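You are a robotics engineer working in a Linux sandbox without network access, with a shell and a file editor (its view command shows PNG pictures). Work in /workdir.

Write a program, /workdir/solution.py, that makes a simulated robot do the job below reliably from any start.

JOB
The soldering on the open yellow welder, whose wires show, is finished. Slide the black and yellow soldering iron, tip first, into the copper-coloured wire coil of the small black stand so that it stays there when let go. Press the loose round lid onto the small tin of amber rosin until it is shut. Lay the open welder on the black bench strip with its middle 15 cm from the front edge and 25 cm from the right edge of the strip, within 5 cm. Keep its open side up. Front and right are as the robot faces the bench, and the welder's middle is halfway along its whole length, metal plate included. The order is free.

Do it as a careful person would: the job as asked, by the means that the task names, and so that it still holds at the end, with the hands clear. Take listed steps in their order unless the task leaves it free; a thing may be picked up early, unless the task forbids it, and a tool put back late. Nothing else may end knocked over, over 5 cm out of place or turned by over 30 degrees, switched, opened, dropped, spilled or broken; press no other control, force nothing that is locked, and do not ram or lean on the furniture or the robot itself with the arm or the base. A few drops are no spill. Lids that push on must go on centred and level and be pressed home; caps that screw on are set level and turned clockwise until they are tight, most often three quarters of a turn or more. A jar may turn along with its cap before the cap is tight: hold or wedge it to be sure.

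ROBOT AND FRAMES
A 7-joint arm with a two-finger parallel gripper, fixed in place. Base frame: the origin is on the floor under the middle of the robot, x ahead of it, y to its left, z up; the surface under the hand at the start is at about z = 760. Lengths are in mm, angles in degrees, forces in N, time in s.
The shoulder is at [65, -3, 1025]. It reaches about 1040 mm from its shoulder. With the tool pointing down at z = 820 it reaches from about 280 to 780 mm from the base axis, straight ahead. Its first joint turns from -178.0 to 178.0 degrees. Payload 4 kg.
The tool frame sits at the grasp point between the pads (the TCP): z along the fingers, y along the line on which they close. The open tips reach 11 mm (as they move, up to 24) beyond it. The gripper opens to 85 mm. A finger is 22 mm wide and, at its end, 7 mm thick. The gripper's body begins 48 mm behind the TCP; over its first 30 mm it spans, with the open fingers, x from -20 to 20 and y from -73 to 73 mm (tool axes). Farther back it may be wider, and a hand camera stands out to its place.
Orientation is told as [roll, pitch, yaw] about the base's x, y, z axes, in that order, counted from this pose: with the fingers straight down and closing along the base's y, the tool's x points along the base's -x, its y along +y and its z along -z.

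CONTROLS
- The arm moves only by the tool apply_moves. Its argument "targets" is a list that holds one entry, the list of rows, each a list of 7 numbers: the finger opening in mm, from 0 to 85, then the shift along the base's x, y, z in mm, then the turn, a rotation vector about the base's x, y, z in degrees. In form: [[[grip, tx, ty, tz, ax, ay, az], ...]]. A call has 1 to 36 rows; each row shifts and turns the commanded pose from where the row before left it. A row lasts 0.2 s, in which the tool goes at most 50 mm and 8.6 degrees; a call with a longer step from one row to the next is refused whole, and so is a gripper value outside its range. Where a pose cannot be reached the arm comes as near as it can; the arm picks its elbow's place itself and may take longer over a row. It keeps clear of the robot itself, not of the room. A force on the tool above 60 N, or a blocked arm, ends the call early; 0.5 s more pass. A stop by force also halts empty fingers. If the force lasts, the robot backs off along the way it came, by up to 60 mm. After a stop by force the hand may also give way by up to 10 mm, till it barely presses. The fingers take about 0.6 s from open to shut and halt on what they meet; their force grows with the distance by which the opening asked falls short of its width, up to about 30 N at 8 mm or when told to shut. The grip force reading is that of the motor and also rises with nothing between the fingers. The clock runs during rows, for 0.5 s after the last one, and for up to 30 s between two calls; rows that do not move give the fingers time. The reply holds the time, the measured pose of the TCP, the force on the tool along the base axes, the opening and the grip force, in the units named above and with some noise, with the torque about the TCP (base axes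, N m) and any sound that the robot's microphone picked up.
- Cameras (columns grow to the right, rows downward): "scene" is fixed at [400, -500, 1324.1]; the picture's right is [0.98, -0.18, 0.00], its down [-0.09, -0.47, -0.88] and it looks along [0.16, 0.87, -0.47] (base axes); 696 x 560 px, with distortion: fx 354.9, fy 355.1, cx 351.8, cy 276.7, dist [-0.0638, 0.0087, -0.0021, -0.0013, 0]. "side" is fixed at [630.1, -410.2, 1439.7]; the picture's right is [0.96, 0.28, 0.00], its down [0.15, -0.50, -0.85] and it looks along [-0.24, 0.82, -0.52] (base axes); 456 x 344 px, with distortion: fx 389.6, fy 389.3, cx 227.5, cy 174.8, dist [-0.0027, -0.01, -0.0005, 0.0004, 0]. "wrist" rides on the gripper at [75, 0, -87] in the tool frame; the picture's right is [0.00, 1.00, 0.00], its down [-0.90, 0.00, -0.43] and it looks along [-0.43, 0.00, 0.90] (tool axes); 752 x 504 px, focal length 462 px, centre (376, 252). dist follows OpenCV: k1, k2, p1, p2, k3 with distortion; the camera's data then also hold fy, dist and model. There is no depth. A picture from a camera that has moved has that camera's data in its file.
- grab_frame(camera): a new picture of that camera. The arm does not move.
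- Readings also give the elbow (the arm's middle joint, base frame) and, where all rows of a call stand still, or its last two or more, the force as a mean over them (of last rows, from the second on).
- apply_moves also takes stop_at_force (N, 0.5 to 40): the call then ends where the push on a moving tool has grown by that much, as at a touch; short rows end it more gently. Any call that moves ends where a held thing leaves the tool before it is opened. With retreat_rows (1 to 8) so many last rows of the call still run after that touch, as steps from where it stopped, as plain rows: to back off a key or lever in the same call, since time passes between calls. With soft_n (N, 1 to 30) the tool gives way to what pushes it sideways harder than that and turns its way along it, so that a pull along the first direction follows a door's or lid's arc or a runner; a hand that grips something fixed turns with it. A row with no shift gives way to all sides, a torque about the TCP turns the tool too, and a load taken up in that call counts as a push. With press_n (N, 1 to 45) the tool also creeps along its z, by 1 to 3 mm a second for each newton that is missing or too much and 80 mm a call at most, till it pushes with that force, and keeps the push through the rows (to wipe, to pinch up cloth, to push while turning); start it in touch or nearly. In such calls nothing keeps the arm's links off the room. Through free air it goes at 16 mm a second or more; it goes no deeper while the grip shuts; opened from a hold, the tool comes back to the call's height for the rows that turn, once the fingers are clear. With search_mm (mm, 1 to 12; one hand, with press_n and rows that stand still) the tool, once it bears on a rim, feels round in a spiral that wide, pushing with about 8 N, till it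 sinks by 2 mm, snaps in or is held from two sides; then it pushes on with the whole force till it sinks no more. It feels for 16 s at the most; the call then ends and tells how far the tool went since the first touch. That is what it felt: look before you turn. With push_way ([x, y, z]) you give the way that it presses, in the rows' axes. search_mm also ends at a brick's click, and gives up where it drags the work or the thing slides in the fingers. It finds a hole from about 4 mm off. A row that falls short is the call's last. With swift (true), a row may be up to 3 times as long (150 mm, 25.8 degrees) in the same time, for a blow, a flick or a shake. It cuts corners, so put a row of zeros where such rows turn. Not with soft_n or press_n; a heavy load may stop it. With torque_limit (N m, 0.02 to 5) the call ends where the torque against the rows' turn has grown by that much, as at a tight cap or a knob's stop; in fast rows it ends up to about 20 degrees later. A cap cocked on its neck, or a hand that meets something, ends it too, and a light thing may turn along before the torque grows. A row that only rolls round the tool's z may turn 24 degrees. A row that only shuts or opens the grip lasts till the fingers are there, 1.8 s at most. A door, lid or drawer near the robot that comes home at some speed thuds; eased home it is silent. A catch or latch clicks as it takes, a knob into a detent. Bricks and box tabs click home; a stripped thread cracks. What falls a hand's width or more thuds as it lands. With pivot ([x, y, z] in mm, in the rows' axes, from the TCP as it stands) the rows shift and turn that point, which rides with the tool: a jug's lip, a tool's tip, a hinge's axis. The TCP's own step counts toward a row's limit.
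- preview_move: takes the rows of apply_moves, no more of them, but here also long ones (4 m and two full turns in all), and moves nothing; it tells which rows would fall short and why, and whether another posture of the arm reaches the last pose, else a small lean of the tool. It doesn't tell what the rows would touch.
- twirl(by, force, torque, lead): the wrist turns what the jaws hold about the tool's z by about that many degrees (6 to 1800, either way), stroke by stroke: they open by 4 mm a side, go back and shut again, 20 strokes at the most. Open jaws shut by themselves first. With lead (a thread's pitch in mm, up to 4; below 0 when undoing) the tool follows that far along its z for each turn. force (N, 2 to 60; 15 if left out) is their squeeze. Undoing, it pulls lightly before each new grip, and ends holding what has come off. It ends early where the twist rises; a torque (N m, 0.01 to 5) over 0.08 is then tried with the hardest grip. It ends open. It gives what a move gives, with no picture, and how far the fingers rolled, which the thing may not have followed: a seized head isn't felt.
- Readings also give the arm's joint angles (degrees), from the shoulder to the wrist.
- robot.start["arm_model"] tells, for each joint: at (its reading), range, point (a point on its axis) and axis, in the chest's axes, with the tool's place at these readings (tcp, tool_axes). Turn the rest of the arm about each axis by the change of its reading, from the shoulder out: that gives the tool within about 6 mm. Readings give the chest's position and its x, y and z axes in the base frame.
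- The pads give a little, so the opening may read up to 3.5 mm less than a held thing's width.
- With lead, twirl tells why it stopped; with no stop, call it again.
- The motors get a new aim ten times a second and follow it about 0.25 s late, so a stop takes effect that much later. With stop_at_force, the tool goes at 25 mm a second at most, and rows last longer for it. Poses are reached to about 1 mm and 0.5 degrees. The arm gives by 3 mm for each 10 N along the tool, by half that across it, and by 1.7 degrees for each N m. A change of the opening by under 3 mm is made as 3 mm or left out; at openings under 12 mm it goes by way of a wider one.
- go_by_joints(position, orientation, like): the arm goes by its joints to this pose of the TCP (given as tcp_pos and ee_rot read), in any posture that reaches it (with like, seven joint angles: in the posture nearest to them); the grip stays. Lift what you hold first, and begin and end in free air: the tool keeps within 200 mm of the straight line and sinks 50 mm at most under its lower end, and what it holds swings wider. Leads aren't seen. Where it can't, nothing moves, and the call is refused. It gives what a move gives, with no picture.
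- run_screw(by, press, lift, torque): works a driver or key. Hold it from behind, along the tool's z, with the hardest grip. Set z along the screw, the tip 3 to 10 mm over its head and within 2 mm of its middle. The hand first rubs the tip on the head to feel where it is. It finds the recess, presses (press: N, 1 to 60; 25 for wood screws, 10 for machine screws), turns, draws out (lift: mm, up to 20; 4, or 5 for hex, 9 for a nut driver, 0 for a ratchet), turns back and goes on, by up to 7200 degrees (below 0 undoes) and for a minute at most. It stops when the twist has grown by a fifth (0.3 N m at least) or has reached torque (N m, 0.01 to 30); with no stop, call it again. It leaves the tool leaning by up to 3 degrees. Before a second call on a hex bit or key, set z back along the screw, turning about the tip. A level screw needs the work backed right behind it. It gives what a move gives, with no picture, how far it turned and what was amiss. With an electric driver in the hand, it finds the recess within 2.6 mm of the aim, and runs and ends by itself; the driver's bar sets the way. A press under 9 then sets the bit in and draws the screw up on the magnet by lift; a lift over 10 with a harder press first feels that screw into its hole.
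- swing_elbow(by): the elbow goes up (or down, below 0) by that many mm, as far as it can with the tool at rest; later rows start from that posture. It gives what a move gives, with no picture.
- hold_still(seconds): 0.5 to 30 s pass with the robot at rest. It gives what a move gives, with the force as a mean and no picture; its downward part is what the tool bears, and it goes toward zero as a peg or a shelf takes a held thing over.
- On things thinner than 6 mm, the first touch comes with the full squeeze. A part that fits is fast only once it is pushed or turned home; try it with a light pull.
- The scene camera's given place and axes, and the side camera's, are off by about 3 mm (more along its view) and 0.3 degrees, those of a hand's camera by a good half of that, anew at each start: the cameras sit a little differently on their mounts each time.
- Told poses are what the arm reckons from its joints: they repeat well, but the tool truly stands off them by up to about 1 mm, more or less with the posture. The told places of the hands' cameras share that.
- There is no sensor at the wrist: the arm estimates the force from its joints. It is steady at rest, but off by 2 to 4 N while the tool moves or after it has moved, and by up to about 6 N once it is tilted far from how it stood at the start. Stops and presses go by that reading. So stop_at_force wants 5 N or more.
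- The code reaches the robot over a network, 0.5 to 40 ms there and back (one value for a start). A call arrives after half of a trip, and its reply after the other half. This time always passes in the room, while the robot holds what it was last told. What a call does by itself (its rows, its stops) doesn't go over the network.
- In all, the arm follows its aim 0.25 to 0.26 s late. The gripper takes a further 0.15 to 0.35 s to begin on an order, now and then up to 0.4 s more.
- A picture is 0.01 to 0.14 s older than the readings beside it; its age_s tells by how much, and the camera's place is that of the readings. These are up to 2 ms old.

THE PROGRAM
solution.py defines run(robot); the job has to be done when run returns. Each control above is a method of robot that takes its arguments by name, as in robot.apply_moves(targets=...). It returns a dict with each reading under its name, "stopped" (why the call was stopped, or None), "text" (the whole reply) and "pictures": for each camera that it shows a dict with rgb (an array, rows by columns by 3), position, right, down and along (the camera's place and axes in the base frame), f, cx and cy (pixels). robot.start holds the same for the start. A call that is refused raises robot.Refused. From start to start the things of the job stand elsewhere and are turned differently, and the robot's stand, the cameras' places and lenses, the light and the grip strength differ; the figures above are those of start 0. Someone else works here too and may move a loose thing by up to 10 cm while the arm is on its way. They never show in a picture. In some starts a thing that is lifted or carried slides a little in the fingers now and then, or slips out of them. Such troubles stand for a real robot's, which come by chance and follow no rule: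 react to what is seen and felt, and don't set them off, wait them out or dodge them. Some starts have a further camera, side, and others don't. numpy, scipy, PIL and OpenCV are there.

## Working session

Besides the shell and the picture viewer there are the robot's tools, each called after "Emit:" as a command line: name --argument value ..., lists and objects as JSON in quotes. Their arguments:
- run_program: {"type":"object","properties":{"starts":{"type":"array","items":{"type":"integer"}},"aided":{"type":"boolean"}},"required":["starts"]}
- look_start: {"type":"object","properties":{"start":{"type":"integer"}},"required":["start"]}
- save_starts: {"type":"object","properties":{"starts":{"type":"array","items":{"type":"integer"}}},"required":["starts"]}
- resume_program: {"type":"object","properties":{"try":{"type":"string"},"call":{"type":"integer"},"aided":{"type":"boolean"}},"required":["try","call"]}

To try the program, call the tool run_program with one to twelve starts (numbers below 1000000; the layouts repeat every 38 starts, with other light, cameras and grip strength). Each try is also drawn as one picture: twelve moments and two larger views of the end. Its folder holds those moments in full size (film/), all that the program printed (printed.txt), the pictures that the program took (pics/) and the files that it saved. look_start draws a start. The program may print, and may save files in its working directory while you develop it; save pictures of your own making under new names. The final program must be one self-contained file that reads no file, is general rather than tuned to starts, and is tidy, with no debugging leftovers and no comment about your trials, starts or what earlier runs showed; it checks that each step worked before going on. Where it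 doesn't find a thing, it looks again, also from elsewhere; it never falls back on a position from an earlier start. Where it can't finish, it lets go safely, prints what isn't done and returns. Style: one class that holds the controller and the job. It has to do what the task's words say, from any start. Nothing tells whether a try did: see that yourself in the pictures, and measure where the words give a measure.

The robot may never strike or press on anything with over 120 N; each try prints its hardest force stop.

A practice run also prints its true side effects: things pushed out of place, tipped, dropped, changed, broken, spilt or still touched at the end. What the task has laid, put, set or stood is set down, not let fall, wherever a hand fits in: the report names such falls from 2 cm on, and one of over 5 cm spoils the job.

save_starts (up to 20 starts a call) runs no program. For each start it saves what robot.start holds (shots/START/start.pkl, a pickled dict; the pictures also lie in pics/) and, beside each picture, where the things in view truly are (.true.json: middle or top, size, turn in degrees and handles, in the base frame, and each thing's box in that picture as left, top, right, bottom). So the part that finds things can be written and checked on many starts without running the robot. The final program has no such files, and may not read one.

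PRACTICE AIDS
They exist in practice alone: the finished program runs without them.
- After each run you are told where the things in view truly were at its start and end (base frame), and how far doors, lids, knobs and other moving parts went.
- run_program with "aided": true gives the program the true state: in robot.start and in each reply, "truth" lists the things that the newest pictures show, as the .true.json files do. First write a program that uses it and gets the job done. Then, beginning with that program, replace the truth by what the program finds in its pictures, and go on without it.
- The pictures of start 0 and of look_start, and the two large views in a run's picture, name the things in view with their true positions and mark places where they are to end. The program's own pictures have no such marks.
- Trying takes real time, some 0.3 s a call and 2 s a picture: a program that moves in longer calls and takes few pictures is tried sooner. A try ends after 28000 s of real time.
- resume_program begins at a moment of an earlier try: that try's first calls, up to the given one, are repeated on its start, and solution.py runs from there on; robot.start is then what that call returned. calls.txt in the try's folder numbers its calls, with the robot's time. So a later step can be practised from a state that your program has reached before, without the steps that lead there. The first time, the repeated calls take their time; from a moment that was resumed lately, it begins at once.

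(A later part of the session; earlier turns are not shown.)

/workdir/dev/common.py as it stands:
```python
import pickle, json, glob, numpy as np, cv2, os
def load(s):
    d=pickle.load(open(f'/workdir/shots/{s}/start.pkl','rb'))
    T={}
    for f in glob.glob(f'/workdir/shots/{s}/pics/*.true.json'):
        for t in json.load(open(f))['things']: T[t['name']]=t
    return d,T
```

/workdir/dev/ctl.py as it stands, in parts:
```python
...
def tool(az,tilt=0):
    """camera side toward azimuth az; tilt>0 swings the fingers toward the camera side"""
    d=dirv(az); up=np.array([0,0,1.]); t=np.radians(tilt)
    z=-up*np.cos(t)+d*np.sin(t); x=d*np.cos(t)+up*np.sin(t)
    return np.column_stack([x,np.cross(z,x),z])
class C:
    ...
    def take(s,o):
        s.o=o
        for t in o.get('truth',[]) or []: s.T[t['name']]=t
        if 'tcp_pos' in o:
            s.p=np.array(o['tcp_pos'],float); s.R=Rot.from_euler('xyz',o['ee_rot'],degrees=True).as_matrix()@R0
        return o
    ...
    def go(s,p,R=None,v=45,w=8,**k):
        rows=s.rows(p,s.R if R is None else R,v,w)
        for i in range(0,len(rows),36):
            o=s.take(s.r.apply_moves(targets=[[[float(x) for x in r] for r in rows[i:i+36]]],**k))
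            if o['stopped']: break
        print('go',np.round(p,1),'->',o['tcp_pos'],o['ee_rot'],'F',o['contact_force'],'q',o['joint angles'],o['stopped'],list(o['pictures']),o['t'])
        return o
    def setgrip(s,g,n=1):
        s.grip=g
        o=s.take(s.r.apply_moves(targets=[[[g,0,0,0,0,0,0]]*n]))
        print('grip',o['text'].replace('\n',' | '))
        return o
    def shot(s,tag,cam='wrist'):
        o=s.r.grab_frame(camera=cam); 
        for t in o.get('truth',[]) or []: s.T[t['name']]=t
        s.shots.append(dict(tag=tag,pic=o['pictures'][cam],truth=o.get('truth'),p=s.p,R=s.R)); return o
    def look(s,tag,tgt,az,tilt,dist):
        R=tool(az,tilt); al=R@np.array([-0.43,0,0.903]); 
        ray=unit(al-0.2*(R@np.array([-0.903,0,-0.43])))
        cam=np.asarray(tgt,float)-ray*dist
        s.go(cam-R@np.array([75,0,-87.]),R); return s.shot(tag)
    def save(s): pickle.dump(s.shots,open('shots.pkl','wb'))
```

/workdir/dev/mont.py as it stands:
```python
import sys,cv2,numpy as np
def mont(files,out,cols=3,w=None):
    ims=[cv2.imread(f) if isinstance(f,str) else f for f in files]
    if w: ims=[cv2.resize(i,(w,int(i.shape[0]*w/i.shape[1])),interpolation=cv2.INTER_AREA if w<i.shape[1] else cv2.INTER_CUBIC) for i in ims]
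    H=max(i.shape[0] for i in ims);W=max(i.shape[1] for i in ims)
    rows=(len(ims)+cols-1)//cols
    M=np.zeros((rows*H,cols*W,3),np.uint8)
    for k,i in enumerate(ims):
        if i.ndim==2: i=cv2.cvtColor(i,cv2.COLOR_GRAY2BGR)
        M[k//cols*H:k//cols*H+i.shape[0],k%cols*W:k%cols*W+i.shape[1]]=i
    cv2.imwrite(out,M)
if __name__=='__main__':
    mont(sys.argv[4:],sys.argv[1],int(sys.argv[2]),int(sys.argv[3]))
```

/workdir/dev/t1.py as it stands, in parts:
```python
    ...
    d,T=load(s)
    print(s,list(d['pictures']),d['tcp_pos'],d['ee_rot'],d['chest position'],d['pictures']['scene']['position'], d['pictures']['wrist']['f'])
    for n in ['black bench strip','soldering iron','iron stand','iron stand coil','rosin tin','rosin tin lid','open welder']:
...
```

View /workdir/pics/a.png

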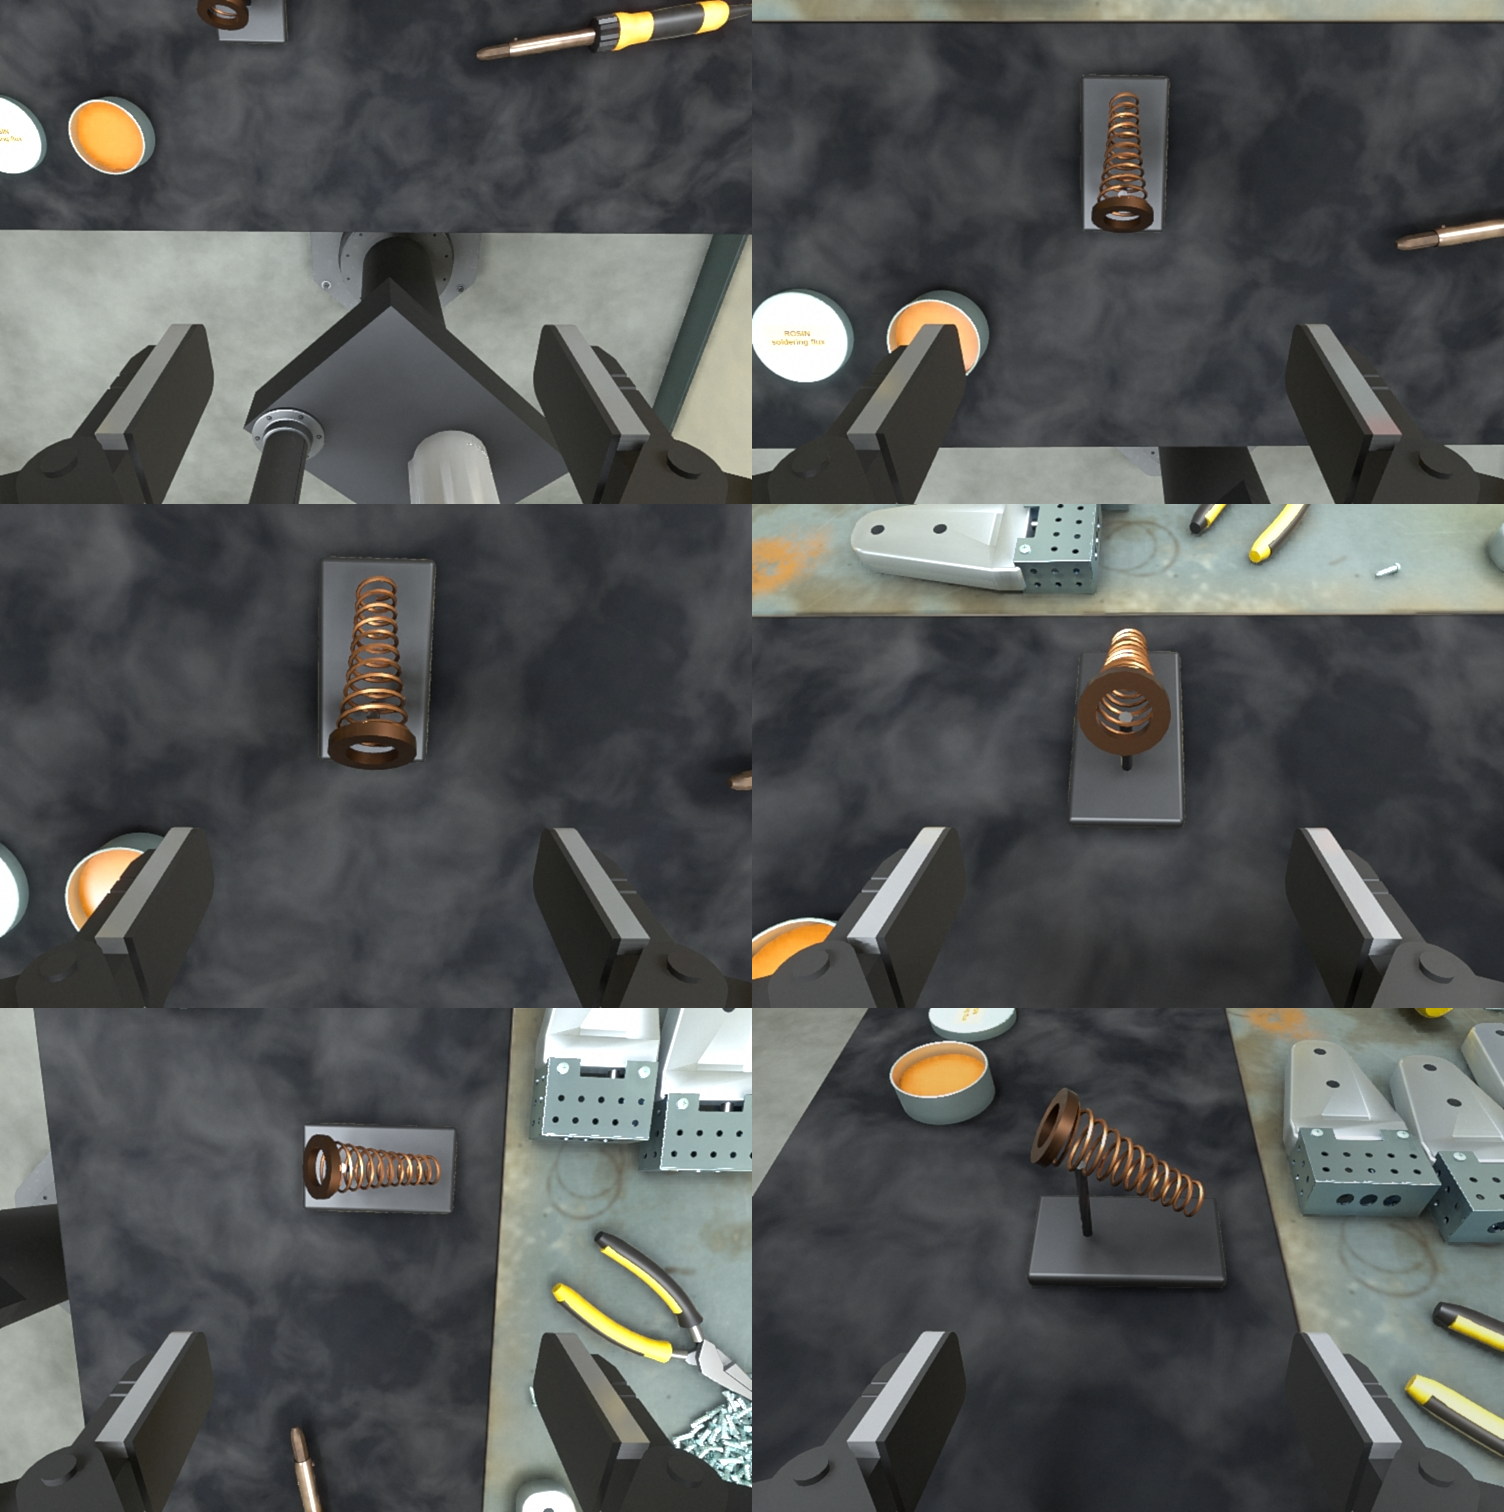

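View /workdir/pics/b.png

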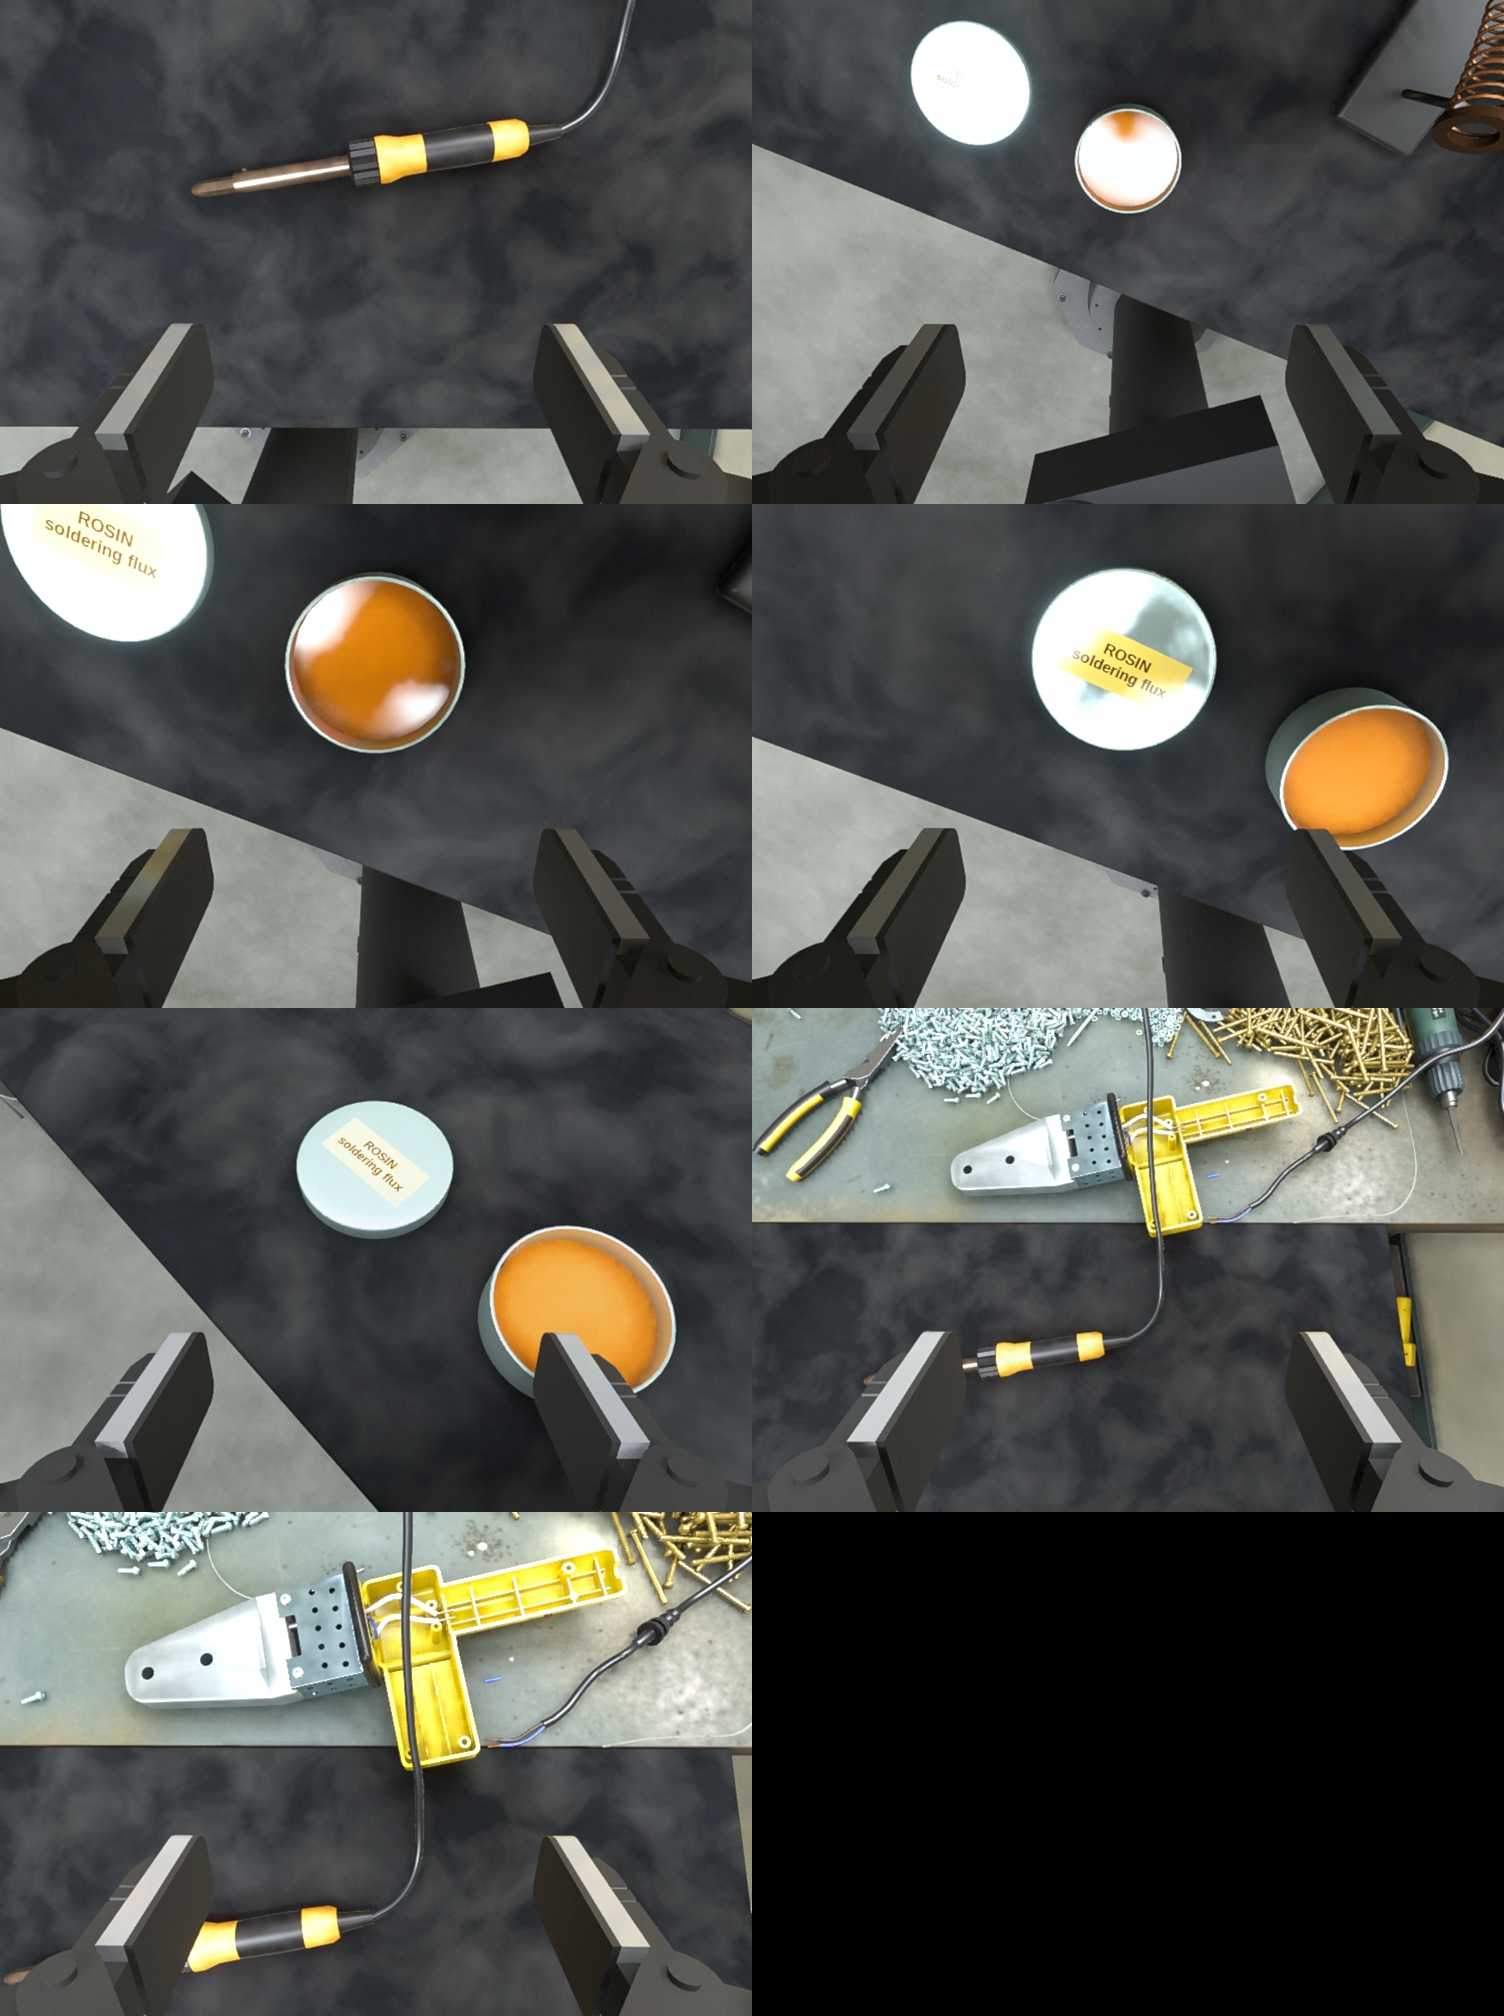

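View /workdir/runs/003_start0/film.png

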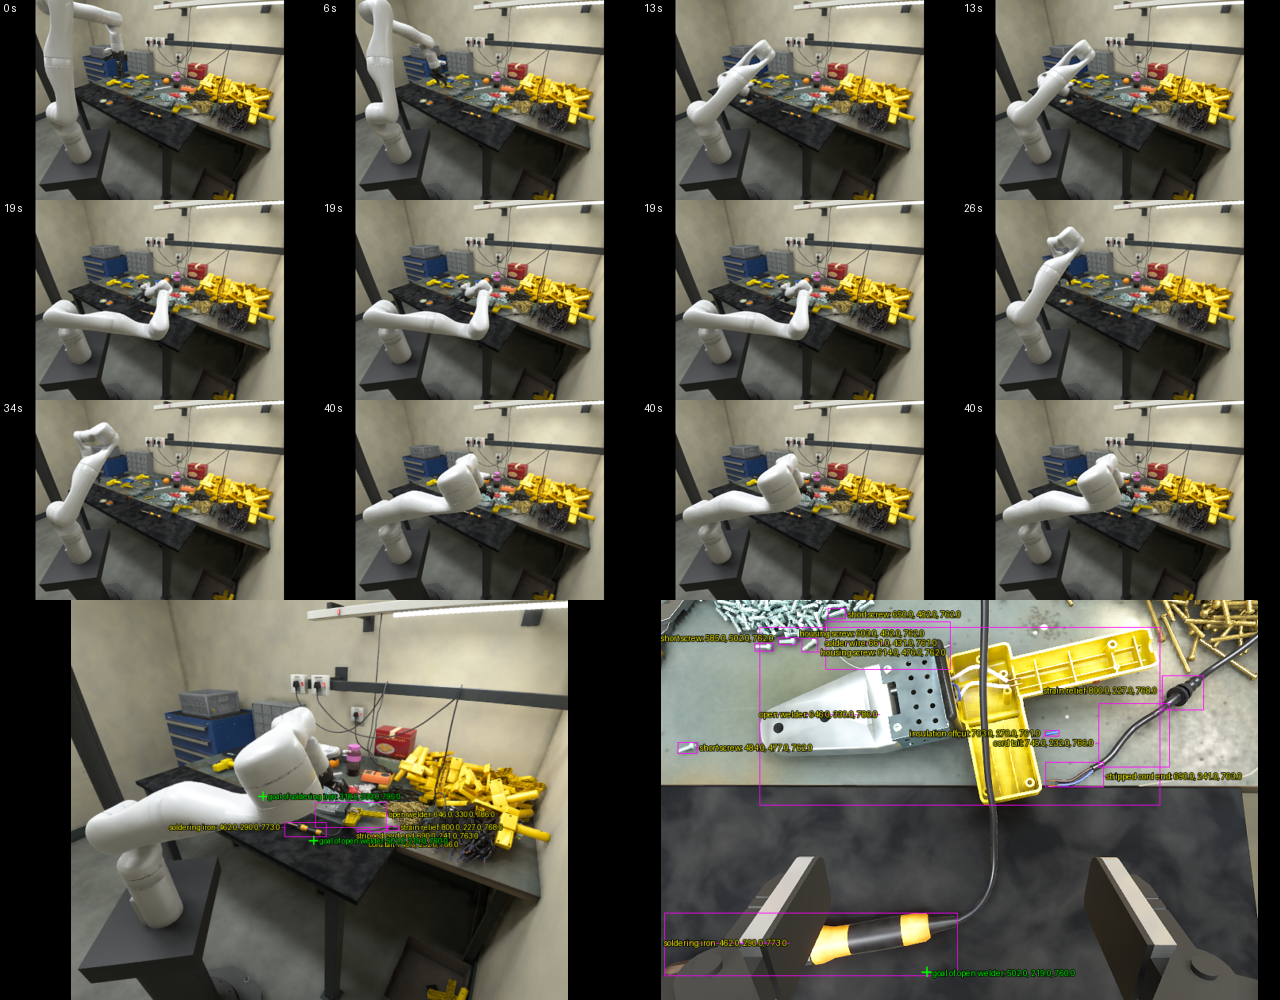

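```bash
cd /workdir/dev; cat >> common.py <<'E'
from mont import mont
def unit(v): v=np.asarray(v,float); return v/np.linalg.norm(v)
def dirv(a): return np.array([np.cos(np.radians(a)),np.sin(np.radians(a)),0])
def proj(p,X):
    d=np.asarray(X,float)-np.array(p['position']); z=d@np.array(p['along'])
    x=d@np.array(p['right'])/z; y=d@np.array(p['down'])/z
    if 'dist' in p:
        k1,k2,p1,p2,k3=p['dist']; r=x*x+y*y; g=1+k1*r+k2*r*r+k3*r**3
        x,y=x*g+2*p1*x*y+p2*(r+2*x*x),y*g+p1*(r+2*y*y)+2*p2*x*y
    return np.stack([p['cx']+p['f']*x,p['cy']+p.get('fy',p['f'])*y],-1)
def ortho(p,c,ex,ey,w,h,res,off=0.5):
    u,v=np.meshgrid((np.arange(w)-w/2)*res,(np.arange(h)-h/2)*res)
    X=np.asarray(c,float)+u[...,None]*ex+v[...,None]*ey
    m=(proj(p,X)-off).astype(np.float32)
    return cv2.remap(np.ascontiguousarray(p['rgb'][...,::-1]),m[...,0],m[...,1],cv2.INTER_CUBIC)
def grid(im,res,step=10):
    im=im.copy();h,w=im.shape[:2]; o=im.copy()
    for k in range(-50,51):
        x=int(round(w/2+k*step/res)); y=int(round(h/2+k*step/res))
        col=(0,0,255) if k==0 else (0,255,0)
        cv2.line(o,(x,0),(x,h),col,1); cv2.line(o,(0,y),(w,y),col,1)
        if k%2==0:
            cv2.putText(im,str(k*step),(x-8,10),0,0.35,(255,255,255)); cv2.putText(im,str(-k*step),(0,y+4),0,0.35,(255,255,255))
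    return cv2.addWeighted(im,0.8,o,0.2,0)
def loadpic(f):
    p=json.load(open(f.replace('.png','.json'))); p={k:(np.array(v) if isinstance(v,list) else v) for k,v in p.items()}
    p['rgb']=cv2.imread(f)[...,::-1].copy(); return p
E
cat > t2.py <<'E'
from common import *
S=pickle.load(open('../runs/003_start0/shots.pkl','rb'))
for i,s in enumerate(S):
    p=s['pic']; R=s['R']
    print(i,s['tag'],np.round(R.T@(p['position']-s['p']),1),np.round(R.T@p['along'],4),p['age_s'])
up=np.array([0,0,1.]); f=dirv(44.5); r=dirv(-45.5)
a=grid(ortho(S[6]['pic'],[297,509,800],f,-up,700,600,0.2),0.2)
b=grid(ortho(S[5]['pic'],[297,509,833],f,r,700,600,0.2),0.2)
ax=dirv(144)
c=grid(ortho(S[8]['pic'],[462,290,773],-ax,dirv(144+90),1400,300,0.2),0.2)
g=lambda i:(255*(i/255.)**0.7).astype(np.uint8)
cv2.imwrite('../pics/a.png',g(np.vstack([np.hstack([a,b]),c])))
E
python3 t2.py
```

```text
0 a [ 75.5  -0.6 -88. ] [-0.4303 -0.0013  0.9026] 0.093
1 stand [ 75.5  -0.9 -88. ] [-0.4308 -0.0013  0.9025] 0.117
2 stand [ 75.6  -0.8 -87.6] [-0.4307 -0.0012  0.9025] 0.12
3 stand [ 75.8  -0.9 -87.6] [-4.303e-01 -5.000e-04  9.027e-01] 0.107
4 sc [   8.5  781.9 -729. ] [ 0.0994 -0.4954  0.863 ] 0.12
5 stand [ 76.1  -0.6 -87.7] [-4.307e-01 -6.000e-04  9.025e-01] 0.102
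6 stand [ 75.8  -0.8 -87.9] [-4.301e-01  4.000e-04  9.028e-01] 0.12
7 sc [  74.4 -638.  -831.1] [-0.16    0.7227  0.6723] 0.12
8 iron [ 75.7  -1.  -87.8] [-4.303e-01 -9.000e-04  9.026e-01] 0.104
9 tin [ 75.9  -1.  -87.8] [-4.305e-01 -2.000e-04  9.027e-01] 0.124
10 tin [ 75.6  -0.8 -88.1] [-4.303e-01 -5.000e-04  9.027e-01] 0.094
11 lid [ 75.5  -0.8 -88. ] [-4.299e-01 -6.000e-04  9.029e-01] 0.11
12 lid [ 75.6  -0.8 -87.9] [-4.300e-01  5.000e-04  9.028e-01] 0.106
13 welder [ 75.7  -0.8 -87.6] [-4.312e-01 -5.000e-04  9.023e-01] 0.093
14 welder [ 75.2  -1.  -88. ] [-4.303e-01 -3.000e-04  9.028e-01] 0.105
15 sc [-308.6  410.1 -693. ] [ 0.3224 -0.4987  0.8046] 0.104
```

View /workdir/pics/a.png

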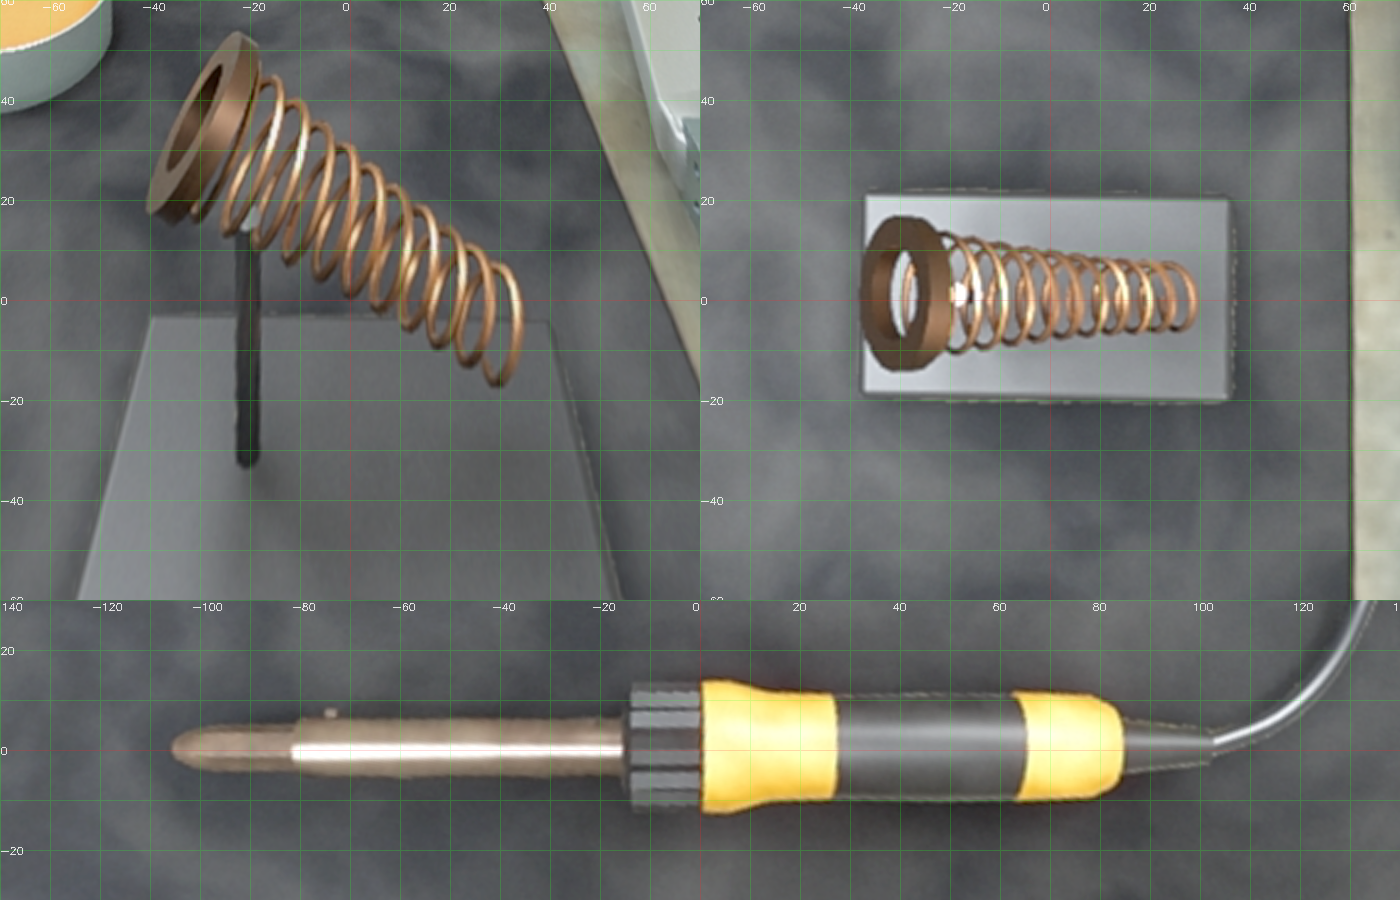

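```bash
cd /workdir/dev; cat > t3.py <<'E'
from common import *
S=pickle.load(open('../runs/003_start0/shots.pkl','rb'))
a=grid(ortho(S[14]['pic'],[646,330,790],dirv(-34),dirv(-124),1300,600,0.27),0.27)
d,T=load(6)
b=grid(ortho(d['pictures']['wrist'],[575,330,790],dirv(-34),dirv(-124),1300,600,0.27),0.27)
cv2.imwrite('../pics/a.png',np.vstack([a,b]))
for s in range(38):
    d,T=load(s); P=d['pictures']
    from scipy.spatial.transform import Rotation as Rot
    R=Rot.from_euler('xyz',d['ee_rot'],degrees=True).as_matrix()@np.diag([-1.,1,-1])
    p=P['wrist']
    print(s,np.round(R.T@(p['position']-d['tcp_pos']),1),np.round(R.T@p['along'],4),P['side']['position'],np.round(proj(P['side'],P['scene']['position'])),round((P['scene']['position']-P['side']['position'])@P['side']['along']))
E
python3 t3.py
```

```text
0 [ 75.8  -0.9 -88. ] [-4.301e-01 -6.000e-04  9.028e-01] [ 630.1 -410.2 1439.7] [ 35263. -15419.] 42
1 [ 76.1  -0.8 -87.7] [-4.305e-01  3.000e-04  9.027e-01] [ 983.8  302.9 1670.3] [-162.   44.] 594
2 [ 75.6  -0.8 -87.7] [-4.313e-01  7.000e-04  9.022e-01] [1084.   186.8 1518.7] [-201.   16.] 550
3 [ 75.7  -1.  -87.8] [-0.4314  0.0012  0.9021] [ 178.4  870.7 1489.5] [ 418. -137.] 973
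4 [ 75.5  -1.2 -87.7] [-4.313e-01  7.000e-04  9.023e-01] [ 724.9  705.9 1627.8] [ 142. -109.] 1101
5 [ 75.7  -0.8 -87.7] [-4.291e-01 -2.000e-04  9.033e-01] [ 585.3  984.2 1591.9] [455. -57.] 380
6 [ 75.4  -0.8 -87.9] [-4.300e-01 -7.000e-04  9.028e-01] [-128.7  864.1 1611.5] [184. 140.] 396
7 [ 75.7  -0.9 -88. ] [-4.315e-01  6.000e-04  9.021e-01] [-202.   939.2 1432.1] [147.   6.] 368
8 [ 75.8  -0.7 -87.6] [-0.4305  0.0018  0.9026] [ 204.3 1102.2 1536.2] [ 299. -119.] 359
9 [ 75.9  -0.9 -87.6] [-0.4312  0.0017  0.9023] [ 154.7  939.4 1622.4] [ 317. -182.] 1135
10 [ 75.7  -0.8 -87.8] [-0.4313 -0.0012  0.9022] [-383.4  610.7 1498.3] [ 133. -194.] 593
11 [ 75.6  -0.7 -87.8] [-4.293e-01 -2.000e-04  9.031e-01] [-497.4 1059.5 1755.4] [173.  -2.] 683
12 [ 75.5  -0.9 -88. ] [-4.306e-01 -4.000e-04  9.026e-01] [-142.8  609.4 1697.2] [-119.   64.] 309
13 [ 75.7  -0.7 -87.9] [-4.294e-01  1.000e-04  9.031e-01] [ 682.9 -393.1 1474.8] [215. -89.] 773
14 [ 75.8  -0.9 -88. ] [-4.295e-01 -3.000e-04  9.031e-01] [ -92.3 1026.5 1413.5] [110. -31.] 434
15 [ 76.1  -1.3 -87.9] [-4.309e-01  4.000e-04  9.024e-01] [-174.   961.3 1495.6] [ 325. -120.] 1249
16 [ 75.7  -0.9 -88.1] [-0.4307  0.0011  0.9025] [-435.1  428.9 1470.5] [913. -89.] 460
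17 [ 75.6  -1.  -87.8] [-4.301e-01  8.000e-04  9.028e-01] [-332.2  685.  1489. ] [  13. -173.] 395
18 [ 75.8  -0.7 -87.9] [-4.301e-01 -4.000e-04  9.029e-01] [ -91.5  801.6 1677.1] [ 64. 137.] 455
19 [ 75.6  -0.8 -87.6] [-4.315e-01  7.000e-04  9.021e-01] [ 637.4  817.  1700.5] [390.  86.] 325
20 [ 75.9  -0.9 -87.6] [-4.311e-01 -4.000e-04  9.024e-01] [ -95.4 1140.9 1858.4] [272. 163.] 736
21 [ 75.6  -1.  -88. ] [-0.4299 -0.0019  0.9028] [ 347.5  975.8 1583. ] [233. -71.] 1362
22 [ 75.6  -0.6 -87.4] [-4.304e-01  3.000e-04  9.026e-01] [-221.6  456.4 1724.5] [  40. -114.] 483
23 [ 75.9  -0.7 -87.8] [-4.296e-01 -9.000e-04  9.030e-01] [ -72.4  896.8 1579.8] [242. 137.] 374
24 [ 75.6  -0.8 -87.8] [-4.306e-01  2.000e-04  9.026e-01] [ 893.5  491.3 1666.5] [445. -73.] 493
25 [ 75.8  -0.9 -87.9] [-0.4297  0.0016  0.9029] [ 274.2  747.1 1624.2] [271. -96.] 1126
26 [ 75.7  -0.8 -87.9] [-4.309e-01  3.000e-04  9.025e-01] [ -77.8 1054.6 1411.9] [  86. -193.] 538
27 [ 75.8  -0.9 -87.7] [-4.314e-01 -1.000e-04  9.022e-01] [ 963.   744.6 1477.4] [230. -94.] 1298
28 [ 76.2  -0.8 -87.7] [-4.306e-01  2.000e-04  9.026e-01] [ 946.8  327.6 1644.3] [-131.   23.] 626
29 [ 75.6  -1.  -88.1] [-4.305e-01  7.000e-04  9.026e-01] [-231.   747.4 1615.4] [ 413. -110.] 1046
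30 [ 75.7  -0.8 -87.7] [-0.4311  0.0013  0.9024] [1005.6  409.8 1619.8] [-163. -101.] 678
31 [ 75.7  -0.7 -88. ] [-4.314e-01 -3.000e-04  9.021e-01] [1029.7  225.8 1621.6] [338. -28.] 764
32 [ 75.8  -0.9 -88. ] [-4.298e-01  1.000e-04  9.030e-01] [ 754.3  780.8 1757. ] [439. -10.] 487
33 [ 75.7  -0.9 -87.8] [-0.4305  0.0011  0.9026] [1023.2    7.1 1519.2] [393.  -8.] 716
34 [ 75.5  -1.  -88.1] [-4.296e-01  5.000e-04  9.030e-01] [  40.   861.  1654.2] [288. 214.] 386
35 [ 75.5  -0.7 -87.7] [-0.4296 -0.0015  0.903 ] [ 894.3  -88.5 1587.6] [ 252. -112.] 840
36 [ 75.7  -0.7 -88.1] [-4.297e-01  7.000e-04  9.029e-01] [ 964.9  -76.5 1513.2] [-154.   53.] 244
37 [ 75.8  -0.8 -87.7] [-0.4303 -0.0012  0.9027] [  54.9 1114.2 1502.7] [78. 11.] 528
```

View /workdir/pics/a.png

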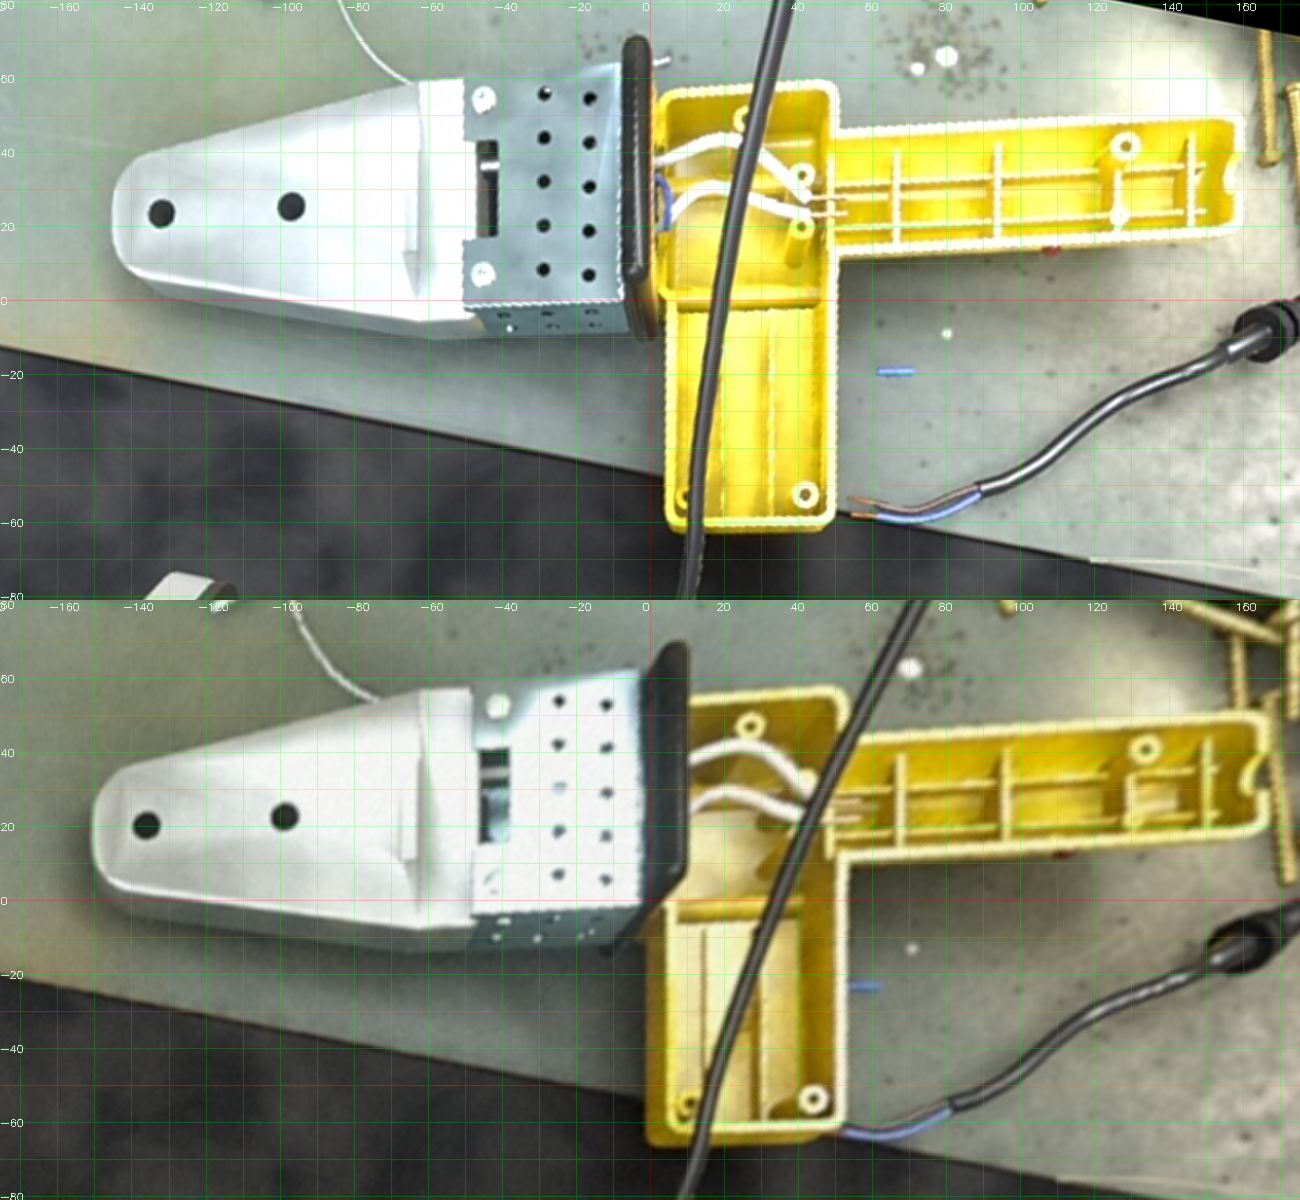

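```bash
cd /workdir; cat > dev/aided.py <<'E'
UP=np.array([0,0,1.])
def tr(c,*names):
    for n in names: print('   T',n,{k:v for k,v in c.T[n].items() if k in('centre','yaw','tilt','foot_top_z')})
def run(robot):
    c=C(robot)
    f=c.T['black bench strip']['yaw']+90
    q7=robot.start['joint angles'][6]
    c.go(c.p,tool(180-np.sign(q7)*70))
    st=np.array(c.T['iron stand coil']['top']); caz=c.T['iron stand coil']['yaw']+180
    c.look('stand',st-30*dirv(caz),caz,14,260)
    I=c.T['soldering iron']; az=I['yaw']+90; a=dirv(az); tau=35
    R=tool(az,tau)
    low=24*np.cos(np.radians(tau))+11*np.sin(np.radians(tau))
    g=np.array(I['centre'])-a*40; g[2]=760+low+1
    c.go(g+[0,0,100],R); c.shot('iron_pre'); c.setgrip(50)
    c.go(g+[0,0,20]); c.go(g,v=10); c.setgrip(0); c.shot('iron_held'); c.shot('s','scene'); tr(c,'soldering iron')
    tip=np.array(I['centre'])+a*103+[0,0,3.6]; ax=unit(a+[0,0,0.035])
    tipT=c.R.T@(tip-c.p); axT=c.R.T@ax; tipT[1]=0
    c.go(c.p+[0,0,60],v=25); c.shot('iron_up'); tr(c,'soldering iron'); print(robot.hold_still(seconds=0.5)['text'])
    inc=33; u=dirv(caz)*np.cos(np.radians(inc))-UP*np.sin(np.radians(inc)); mouth=st-73*u
    Ri=tool(caz,tau-inc-2)
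    c.go(c.p+[0,0,70],v=25)
    c.go(mouth-15*u-Ri@tipT,Ri,v=30); c.shot('iron_aim'); c.shot('s','scene'); c.shot('s','side'); tr(c,'soldering iron','iron stand')
    for d in (10,40,65,80,86):
        c.go(mouth+d*u-Ri@tipT,Ri,v=5,stop_at_force=6); tr(c,'soldering iron','iron stand')
    c.shot('iron_in')
    c.setgrip(50); tr(c,'soldering iron','iron stand')
    c.go(c.p+[0,0,100]); c.setgrip(85); c.shot('iron_left'); tr(c,'soldering iron','iron stand'); c.shot('s','scene')
    # lid
    tin=np.array(c.T['rosin tin']['centre']); raz=lambda p:np.degrees(np.arctan2(p[1],p[0]-60))
    c.go(tin+[0,0,200],tool(raz(tin),10)); c.shot('tin')
    lid=np.array(c.T['rosin tin lid']['centre'])
    az=np.degrees(np.arctan2(*(tin-lid)[1::-1])); az=raz(lid)+(az-raz(lid)+90)%180-90
    R=tool(az,0)
    c.go([*lid[:2],850],R); c.shot('lid_pre'); c.go([*lid[:2],790],R);c.go([*lid[:2],778.5],R,v=5); c.setgrip(0); tr(c,'rosin tin lid')
    c.go([*lid[:2],815],R,v=20); c.shot('lid_held'); tr(c,'rosin tin lid')
    c.go([*tin[:2],815],R,v=20); c.go([*tin[:2],803],R,v=10); c.shot('lid_over'); tr(c,'rosin tin lid','rosin tin')
    c.go([*tin[:2],785],R,v=2,stop_at_force=8); tr(c,'rosin tin lid','rosin tin')
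    o=c.take(robot.apply_moves(targets=[[[0,0,0,0,0,0,0]]*10],press_n=25)); print(o['text']); tr(c,'rosin tin lid','rosin tin')
    c.go(c.p+[0,0,5]); c.setgrip(85); c.go([*tin[:2],830],R); c.shot('lid_on');c.setgrip(0)
    c.go([*tin[:2],795],R,v=3,stop_at_force=8)
    o=c.take(robot.apply_moves(targets=[[[0,0,0,0,0,0,0]]*12],press_n=45)); print(o['text']); tr(c,'rosin tin lid','rosin tin')
    c.go([*tin[:2],900],R); c.setgrip(85); c.shot('lid_done'); tr(c,'rosin tin lid','rosin tin')
    c.go([*tin[:2],1000],R)
    # welder
    W=c.T['open welder']; ex=dirv(W['yaw']+2); ey=dirv(W['yaw']+92); wc=np.array(W['centre'])
    g=wc-30*ex+27*ey; g[2]=785
    R=tool(W['yaw']+2,0)
    c.go(wc-150*dirv(f)+[0,0,220],tool(f,20)); c.shot('welder')
    c.go(g+[0,0,70],R); c.shot('welder_pre'); c.go(g,R,v=15); c.setgrip(0); tr(c,'open welder'); c.shot('welder_held')
    c.go(g+[0,0,25],R,v=8); tr(c,'open welder'); print(robot.hold_still(seconds=0.5)['text']); c.shot('welder_up'); c.shot('s','scene')
    goal=np.array(c.T['black bench strip']['top'])+420*dirv(f-90)+15*dirv(f)
    d=goal-wc; d[2]=0
    c.go(g+d+[0,0,25],R,v=20); tr(c,'open welder')
    c.go(g+d,R,v=5); tr(c,'open welder'); c.setgrip(85); c.go(c.p+[0,0,150]); c.shot('end'); tr(c,'open welder')
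    c.save()
E
cat dev/ctl.py dev/aided.py > solution.py
```

```text
(no output)
```

Emit:
run_program --starts '[0]' --aided true

```text
start 0: the program ran to its end; ended at 82 s after 71 calls; force stops 0; side effects: none; picture: runs/004_start0/film.png
truly, at the start (base frame, mm): soldering iron middle [462.0, 290.0, 773.0], turned 54.0 degrees; iron stand coil top [318.0, 530.0, 795.0], turned -136.0 degrees; rosin tin middle [125.0, 513.0, 770.0], turned -166.0 degrees; open welder middle [646.0, 330.0, 786.0], turned -34.0 degrees; black bench strip top [187.0, 527.0, 760.0], turned -45.0 degrees; iron stand middle [297.0, 509.0, 804.0], turned -45.0 degrees; short screw middle [484.0, 477.0, 762.0], turned -25.0 degrees; long-nose pliers middle [516.0, 564.0, 766.0], turned 10.0 degrees; heater plate middle [322.0, 664.0, 771.0], turned -47.0 degrees; pliers handle middle [488.0, 587.0, 766.0], turned to 0.0 degrees (shut 0.0, open 28.0); rosin tin lid middle [57.0, 580.0, 764.0], turned -45.0 degrees
truly, at the end (base frame, mm): soldering iron middle [265.0, 479.0, 840.0], turned -50.0 degrees; iron stand coil top [318.0, 530.0, 795.0], turned -136.0 degrees; rosin tin middle [133.0, 449.0, 770.0], turned -166.0 degrees; open welder middle [494.0, 239.0, 786.0], turned -34.0 degrees; black bench strip top [187.0, 527.0, 760.0], turned -45.0 degrees; short screw middle [484.0, 477.0, 762.0], turned -25.0 degrees; stripped cord end middle [690.0, 241.0, 763.0], turned 162.0 degrees; cord tail middle [745.0, 232.0, 766.0]; long-nose pliers middle [516.0, 564.0, 766.0], turned 10.0 degrees; iron stand middle [297.0, 509.0, 804.0], turned -45.0 degrees; iron cord middle [579.0, 584.0, 1059.0]; pliers handle middle [488.0, 587.0, 766.0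], turned to 0.0 degrees (shut 0.0, open 28.0); strain relief middle [800.0, 227.0, 768.0], turned -6.0 degrees; long bolt middle [786.0, 403.0, 763.0], turned -154.0 degrees; long bolt middle [802.0, 384.0, 763.0], turned -104.0 degrees; long bolt middle [807.0, 371.0, 763.0], turned 74.0 degrees
truly, parts that move: pliers handle turns from 0 (shut) to 28 (open) degrees: 0 at the start, 0 to 0 on the way, 0 at the end
22.8, 72.5, -55.3] None [] 70.1
grip t: 71.9 | tcp_pos: [634.8, 369.1, 785.3] | ee_rot: [-0.5, -0.3, 147.7] | contact_force: [-0.2, 2.2, 3.3] | mean force: [-0.27, 1.83, 1.02] | ft_torque: [-0.12, 0.0, -0.09] | gripper_width: 62.9 | gripper_force: 30.3 | joint angles: [39.7, 66.6, 23.4, 43.7, -22.9, 72.7, -55.2] | elbow: [362.2, 242.9, 1190.1] | joints allow a turn about the tool's z of: [130.0, -250.0] | chest position: [0.2, -0.1, 1024.7] | chest axes: [[1.0, 0.0, 0.0], [0.0, 1.0, 0.0], [0.0, 0.0, 1.0]]
   T open welder {'centre': [645.0, 328.0, 786.0], 'yaw': -34.0, 'tilt': 7, 'foot_top_z': [742.0, 829.0]}
go [634.9 368.8 810. ] -> [635.4, 368.2, 809.1] [0.2, 0.1, 148.1] F [0.1, 0.6, -3.3] q [39.7, 65.6, 23.8, 41.3, -22.0, 76.2, -55.7] None [] 73.3
   T open welder {'centre': [646.0, 328.0, 810.0], 'yaw': -34.0, 'tilt': 7, 'foot_top_z': [765.0, 855.0]}
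t: 74.4
tcp_pos: [635.5, 368.2, 808.9]
ee_rot: [0.2, 0.1, 148.1]
contact_force: [0.2, 0.5, -3.2]
mean force: [0.12, 0.51, -3.23]
ft_torque: [-0.06, -0.02, -0.04]
gripper_width: 62.9
gripper_force: 30.0
joint angles: [39.7, 65.6, 23.7, 41.3, -22.0, 76.2, -55.7]
elbow: [358.8, 240.9, 1196.0]
chest position: [0.3, -0.1, 1024.7]
chest axes: [[1.0, 0.0, -0.0001], [0.0, 1.0, 0.0], [0.0001, 0.0, 1.0]]
go [483.5 279.4 810. ] -> [482.7, 278.7, 810.3] [0.2, 0.1, 148.2] F [-1.0, 1.1, -4.1] q [48.7, 43.4, 25.1, 92.8, -22.5, 49.0, -46.5] None [] 77.0
   T open welder {'centre': [493.0, 238.0, 811.0], 'yaw': -34.0, 'tilt': 7, 'foot_top_z': [766.0, 857.0]}
go [483.5 279.4 785. ] -> [483.8, 279.8, 785.5] [0.2, 0.0, 148.1] F [-0.4, 1.6, -2.4] q [47.9, 45.9, 23.8, 93.3, -23.7, 46.0, -45.7] None [] 78.7
   T open welder {'centre': [494.0, 239.0, 787.0], 'yaw': -34.0, 'tilt': 7, 'foot_top_z': [742.0, 832.0]}
grip t: 80.0 | tcp_pos: [483.8, 279.8, 785.7] | ee_rot: [0.2, 0.0, 148.1] | contact_force: [-0.5, 1.7, 0.4] | mean force: [-0.45, 1.42, -0.33] | ft_torque: [-0.42, -0.15, 0.21] | gripper_width: 85.3 | gripper_force: 0.0 | joint angles: [47.9, 45.9, 23.8, 93.3, -23.7, 46.0, -45.7] | elbow: [268.0, 221.0, 1315.9] | joints allow a turn about the tool's z of: [160.0, -290.0] | chest position: [0.2, -0.1, 1024.7] | chest axes: [[1.0, 0.0, 0.0], [0.0, 1.0, 0.0], [0.0, 0.0, 1.0]]
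go [483.8 279.8 935.7] -> [483.1, 279.8, 934.1] [0.2, 0.0, 148.1] F [-0.6, 0.6, -0.5] q [50.4, 33.8, 28.1, 84.2, -16.5, 66.3, -51.5] None [] 82.1
   T open welder {'centre': [494.0, 239.0, 786.0], 'yaw': -34.0, 'tilt': 7, 'foot_top_z': [742.0, 829.0]}
```

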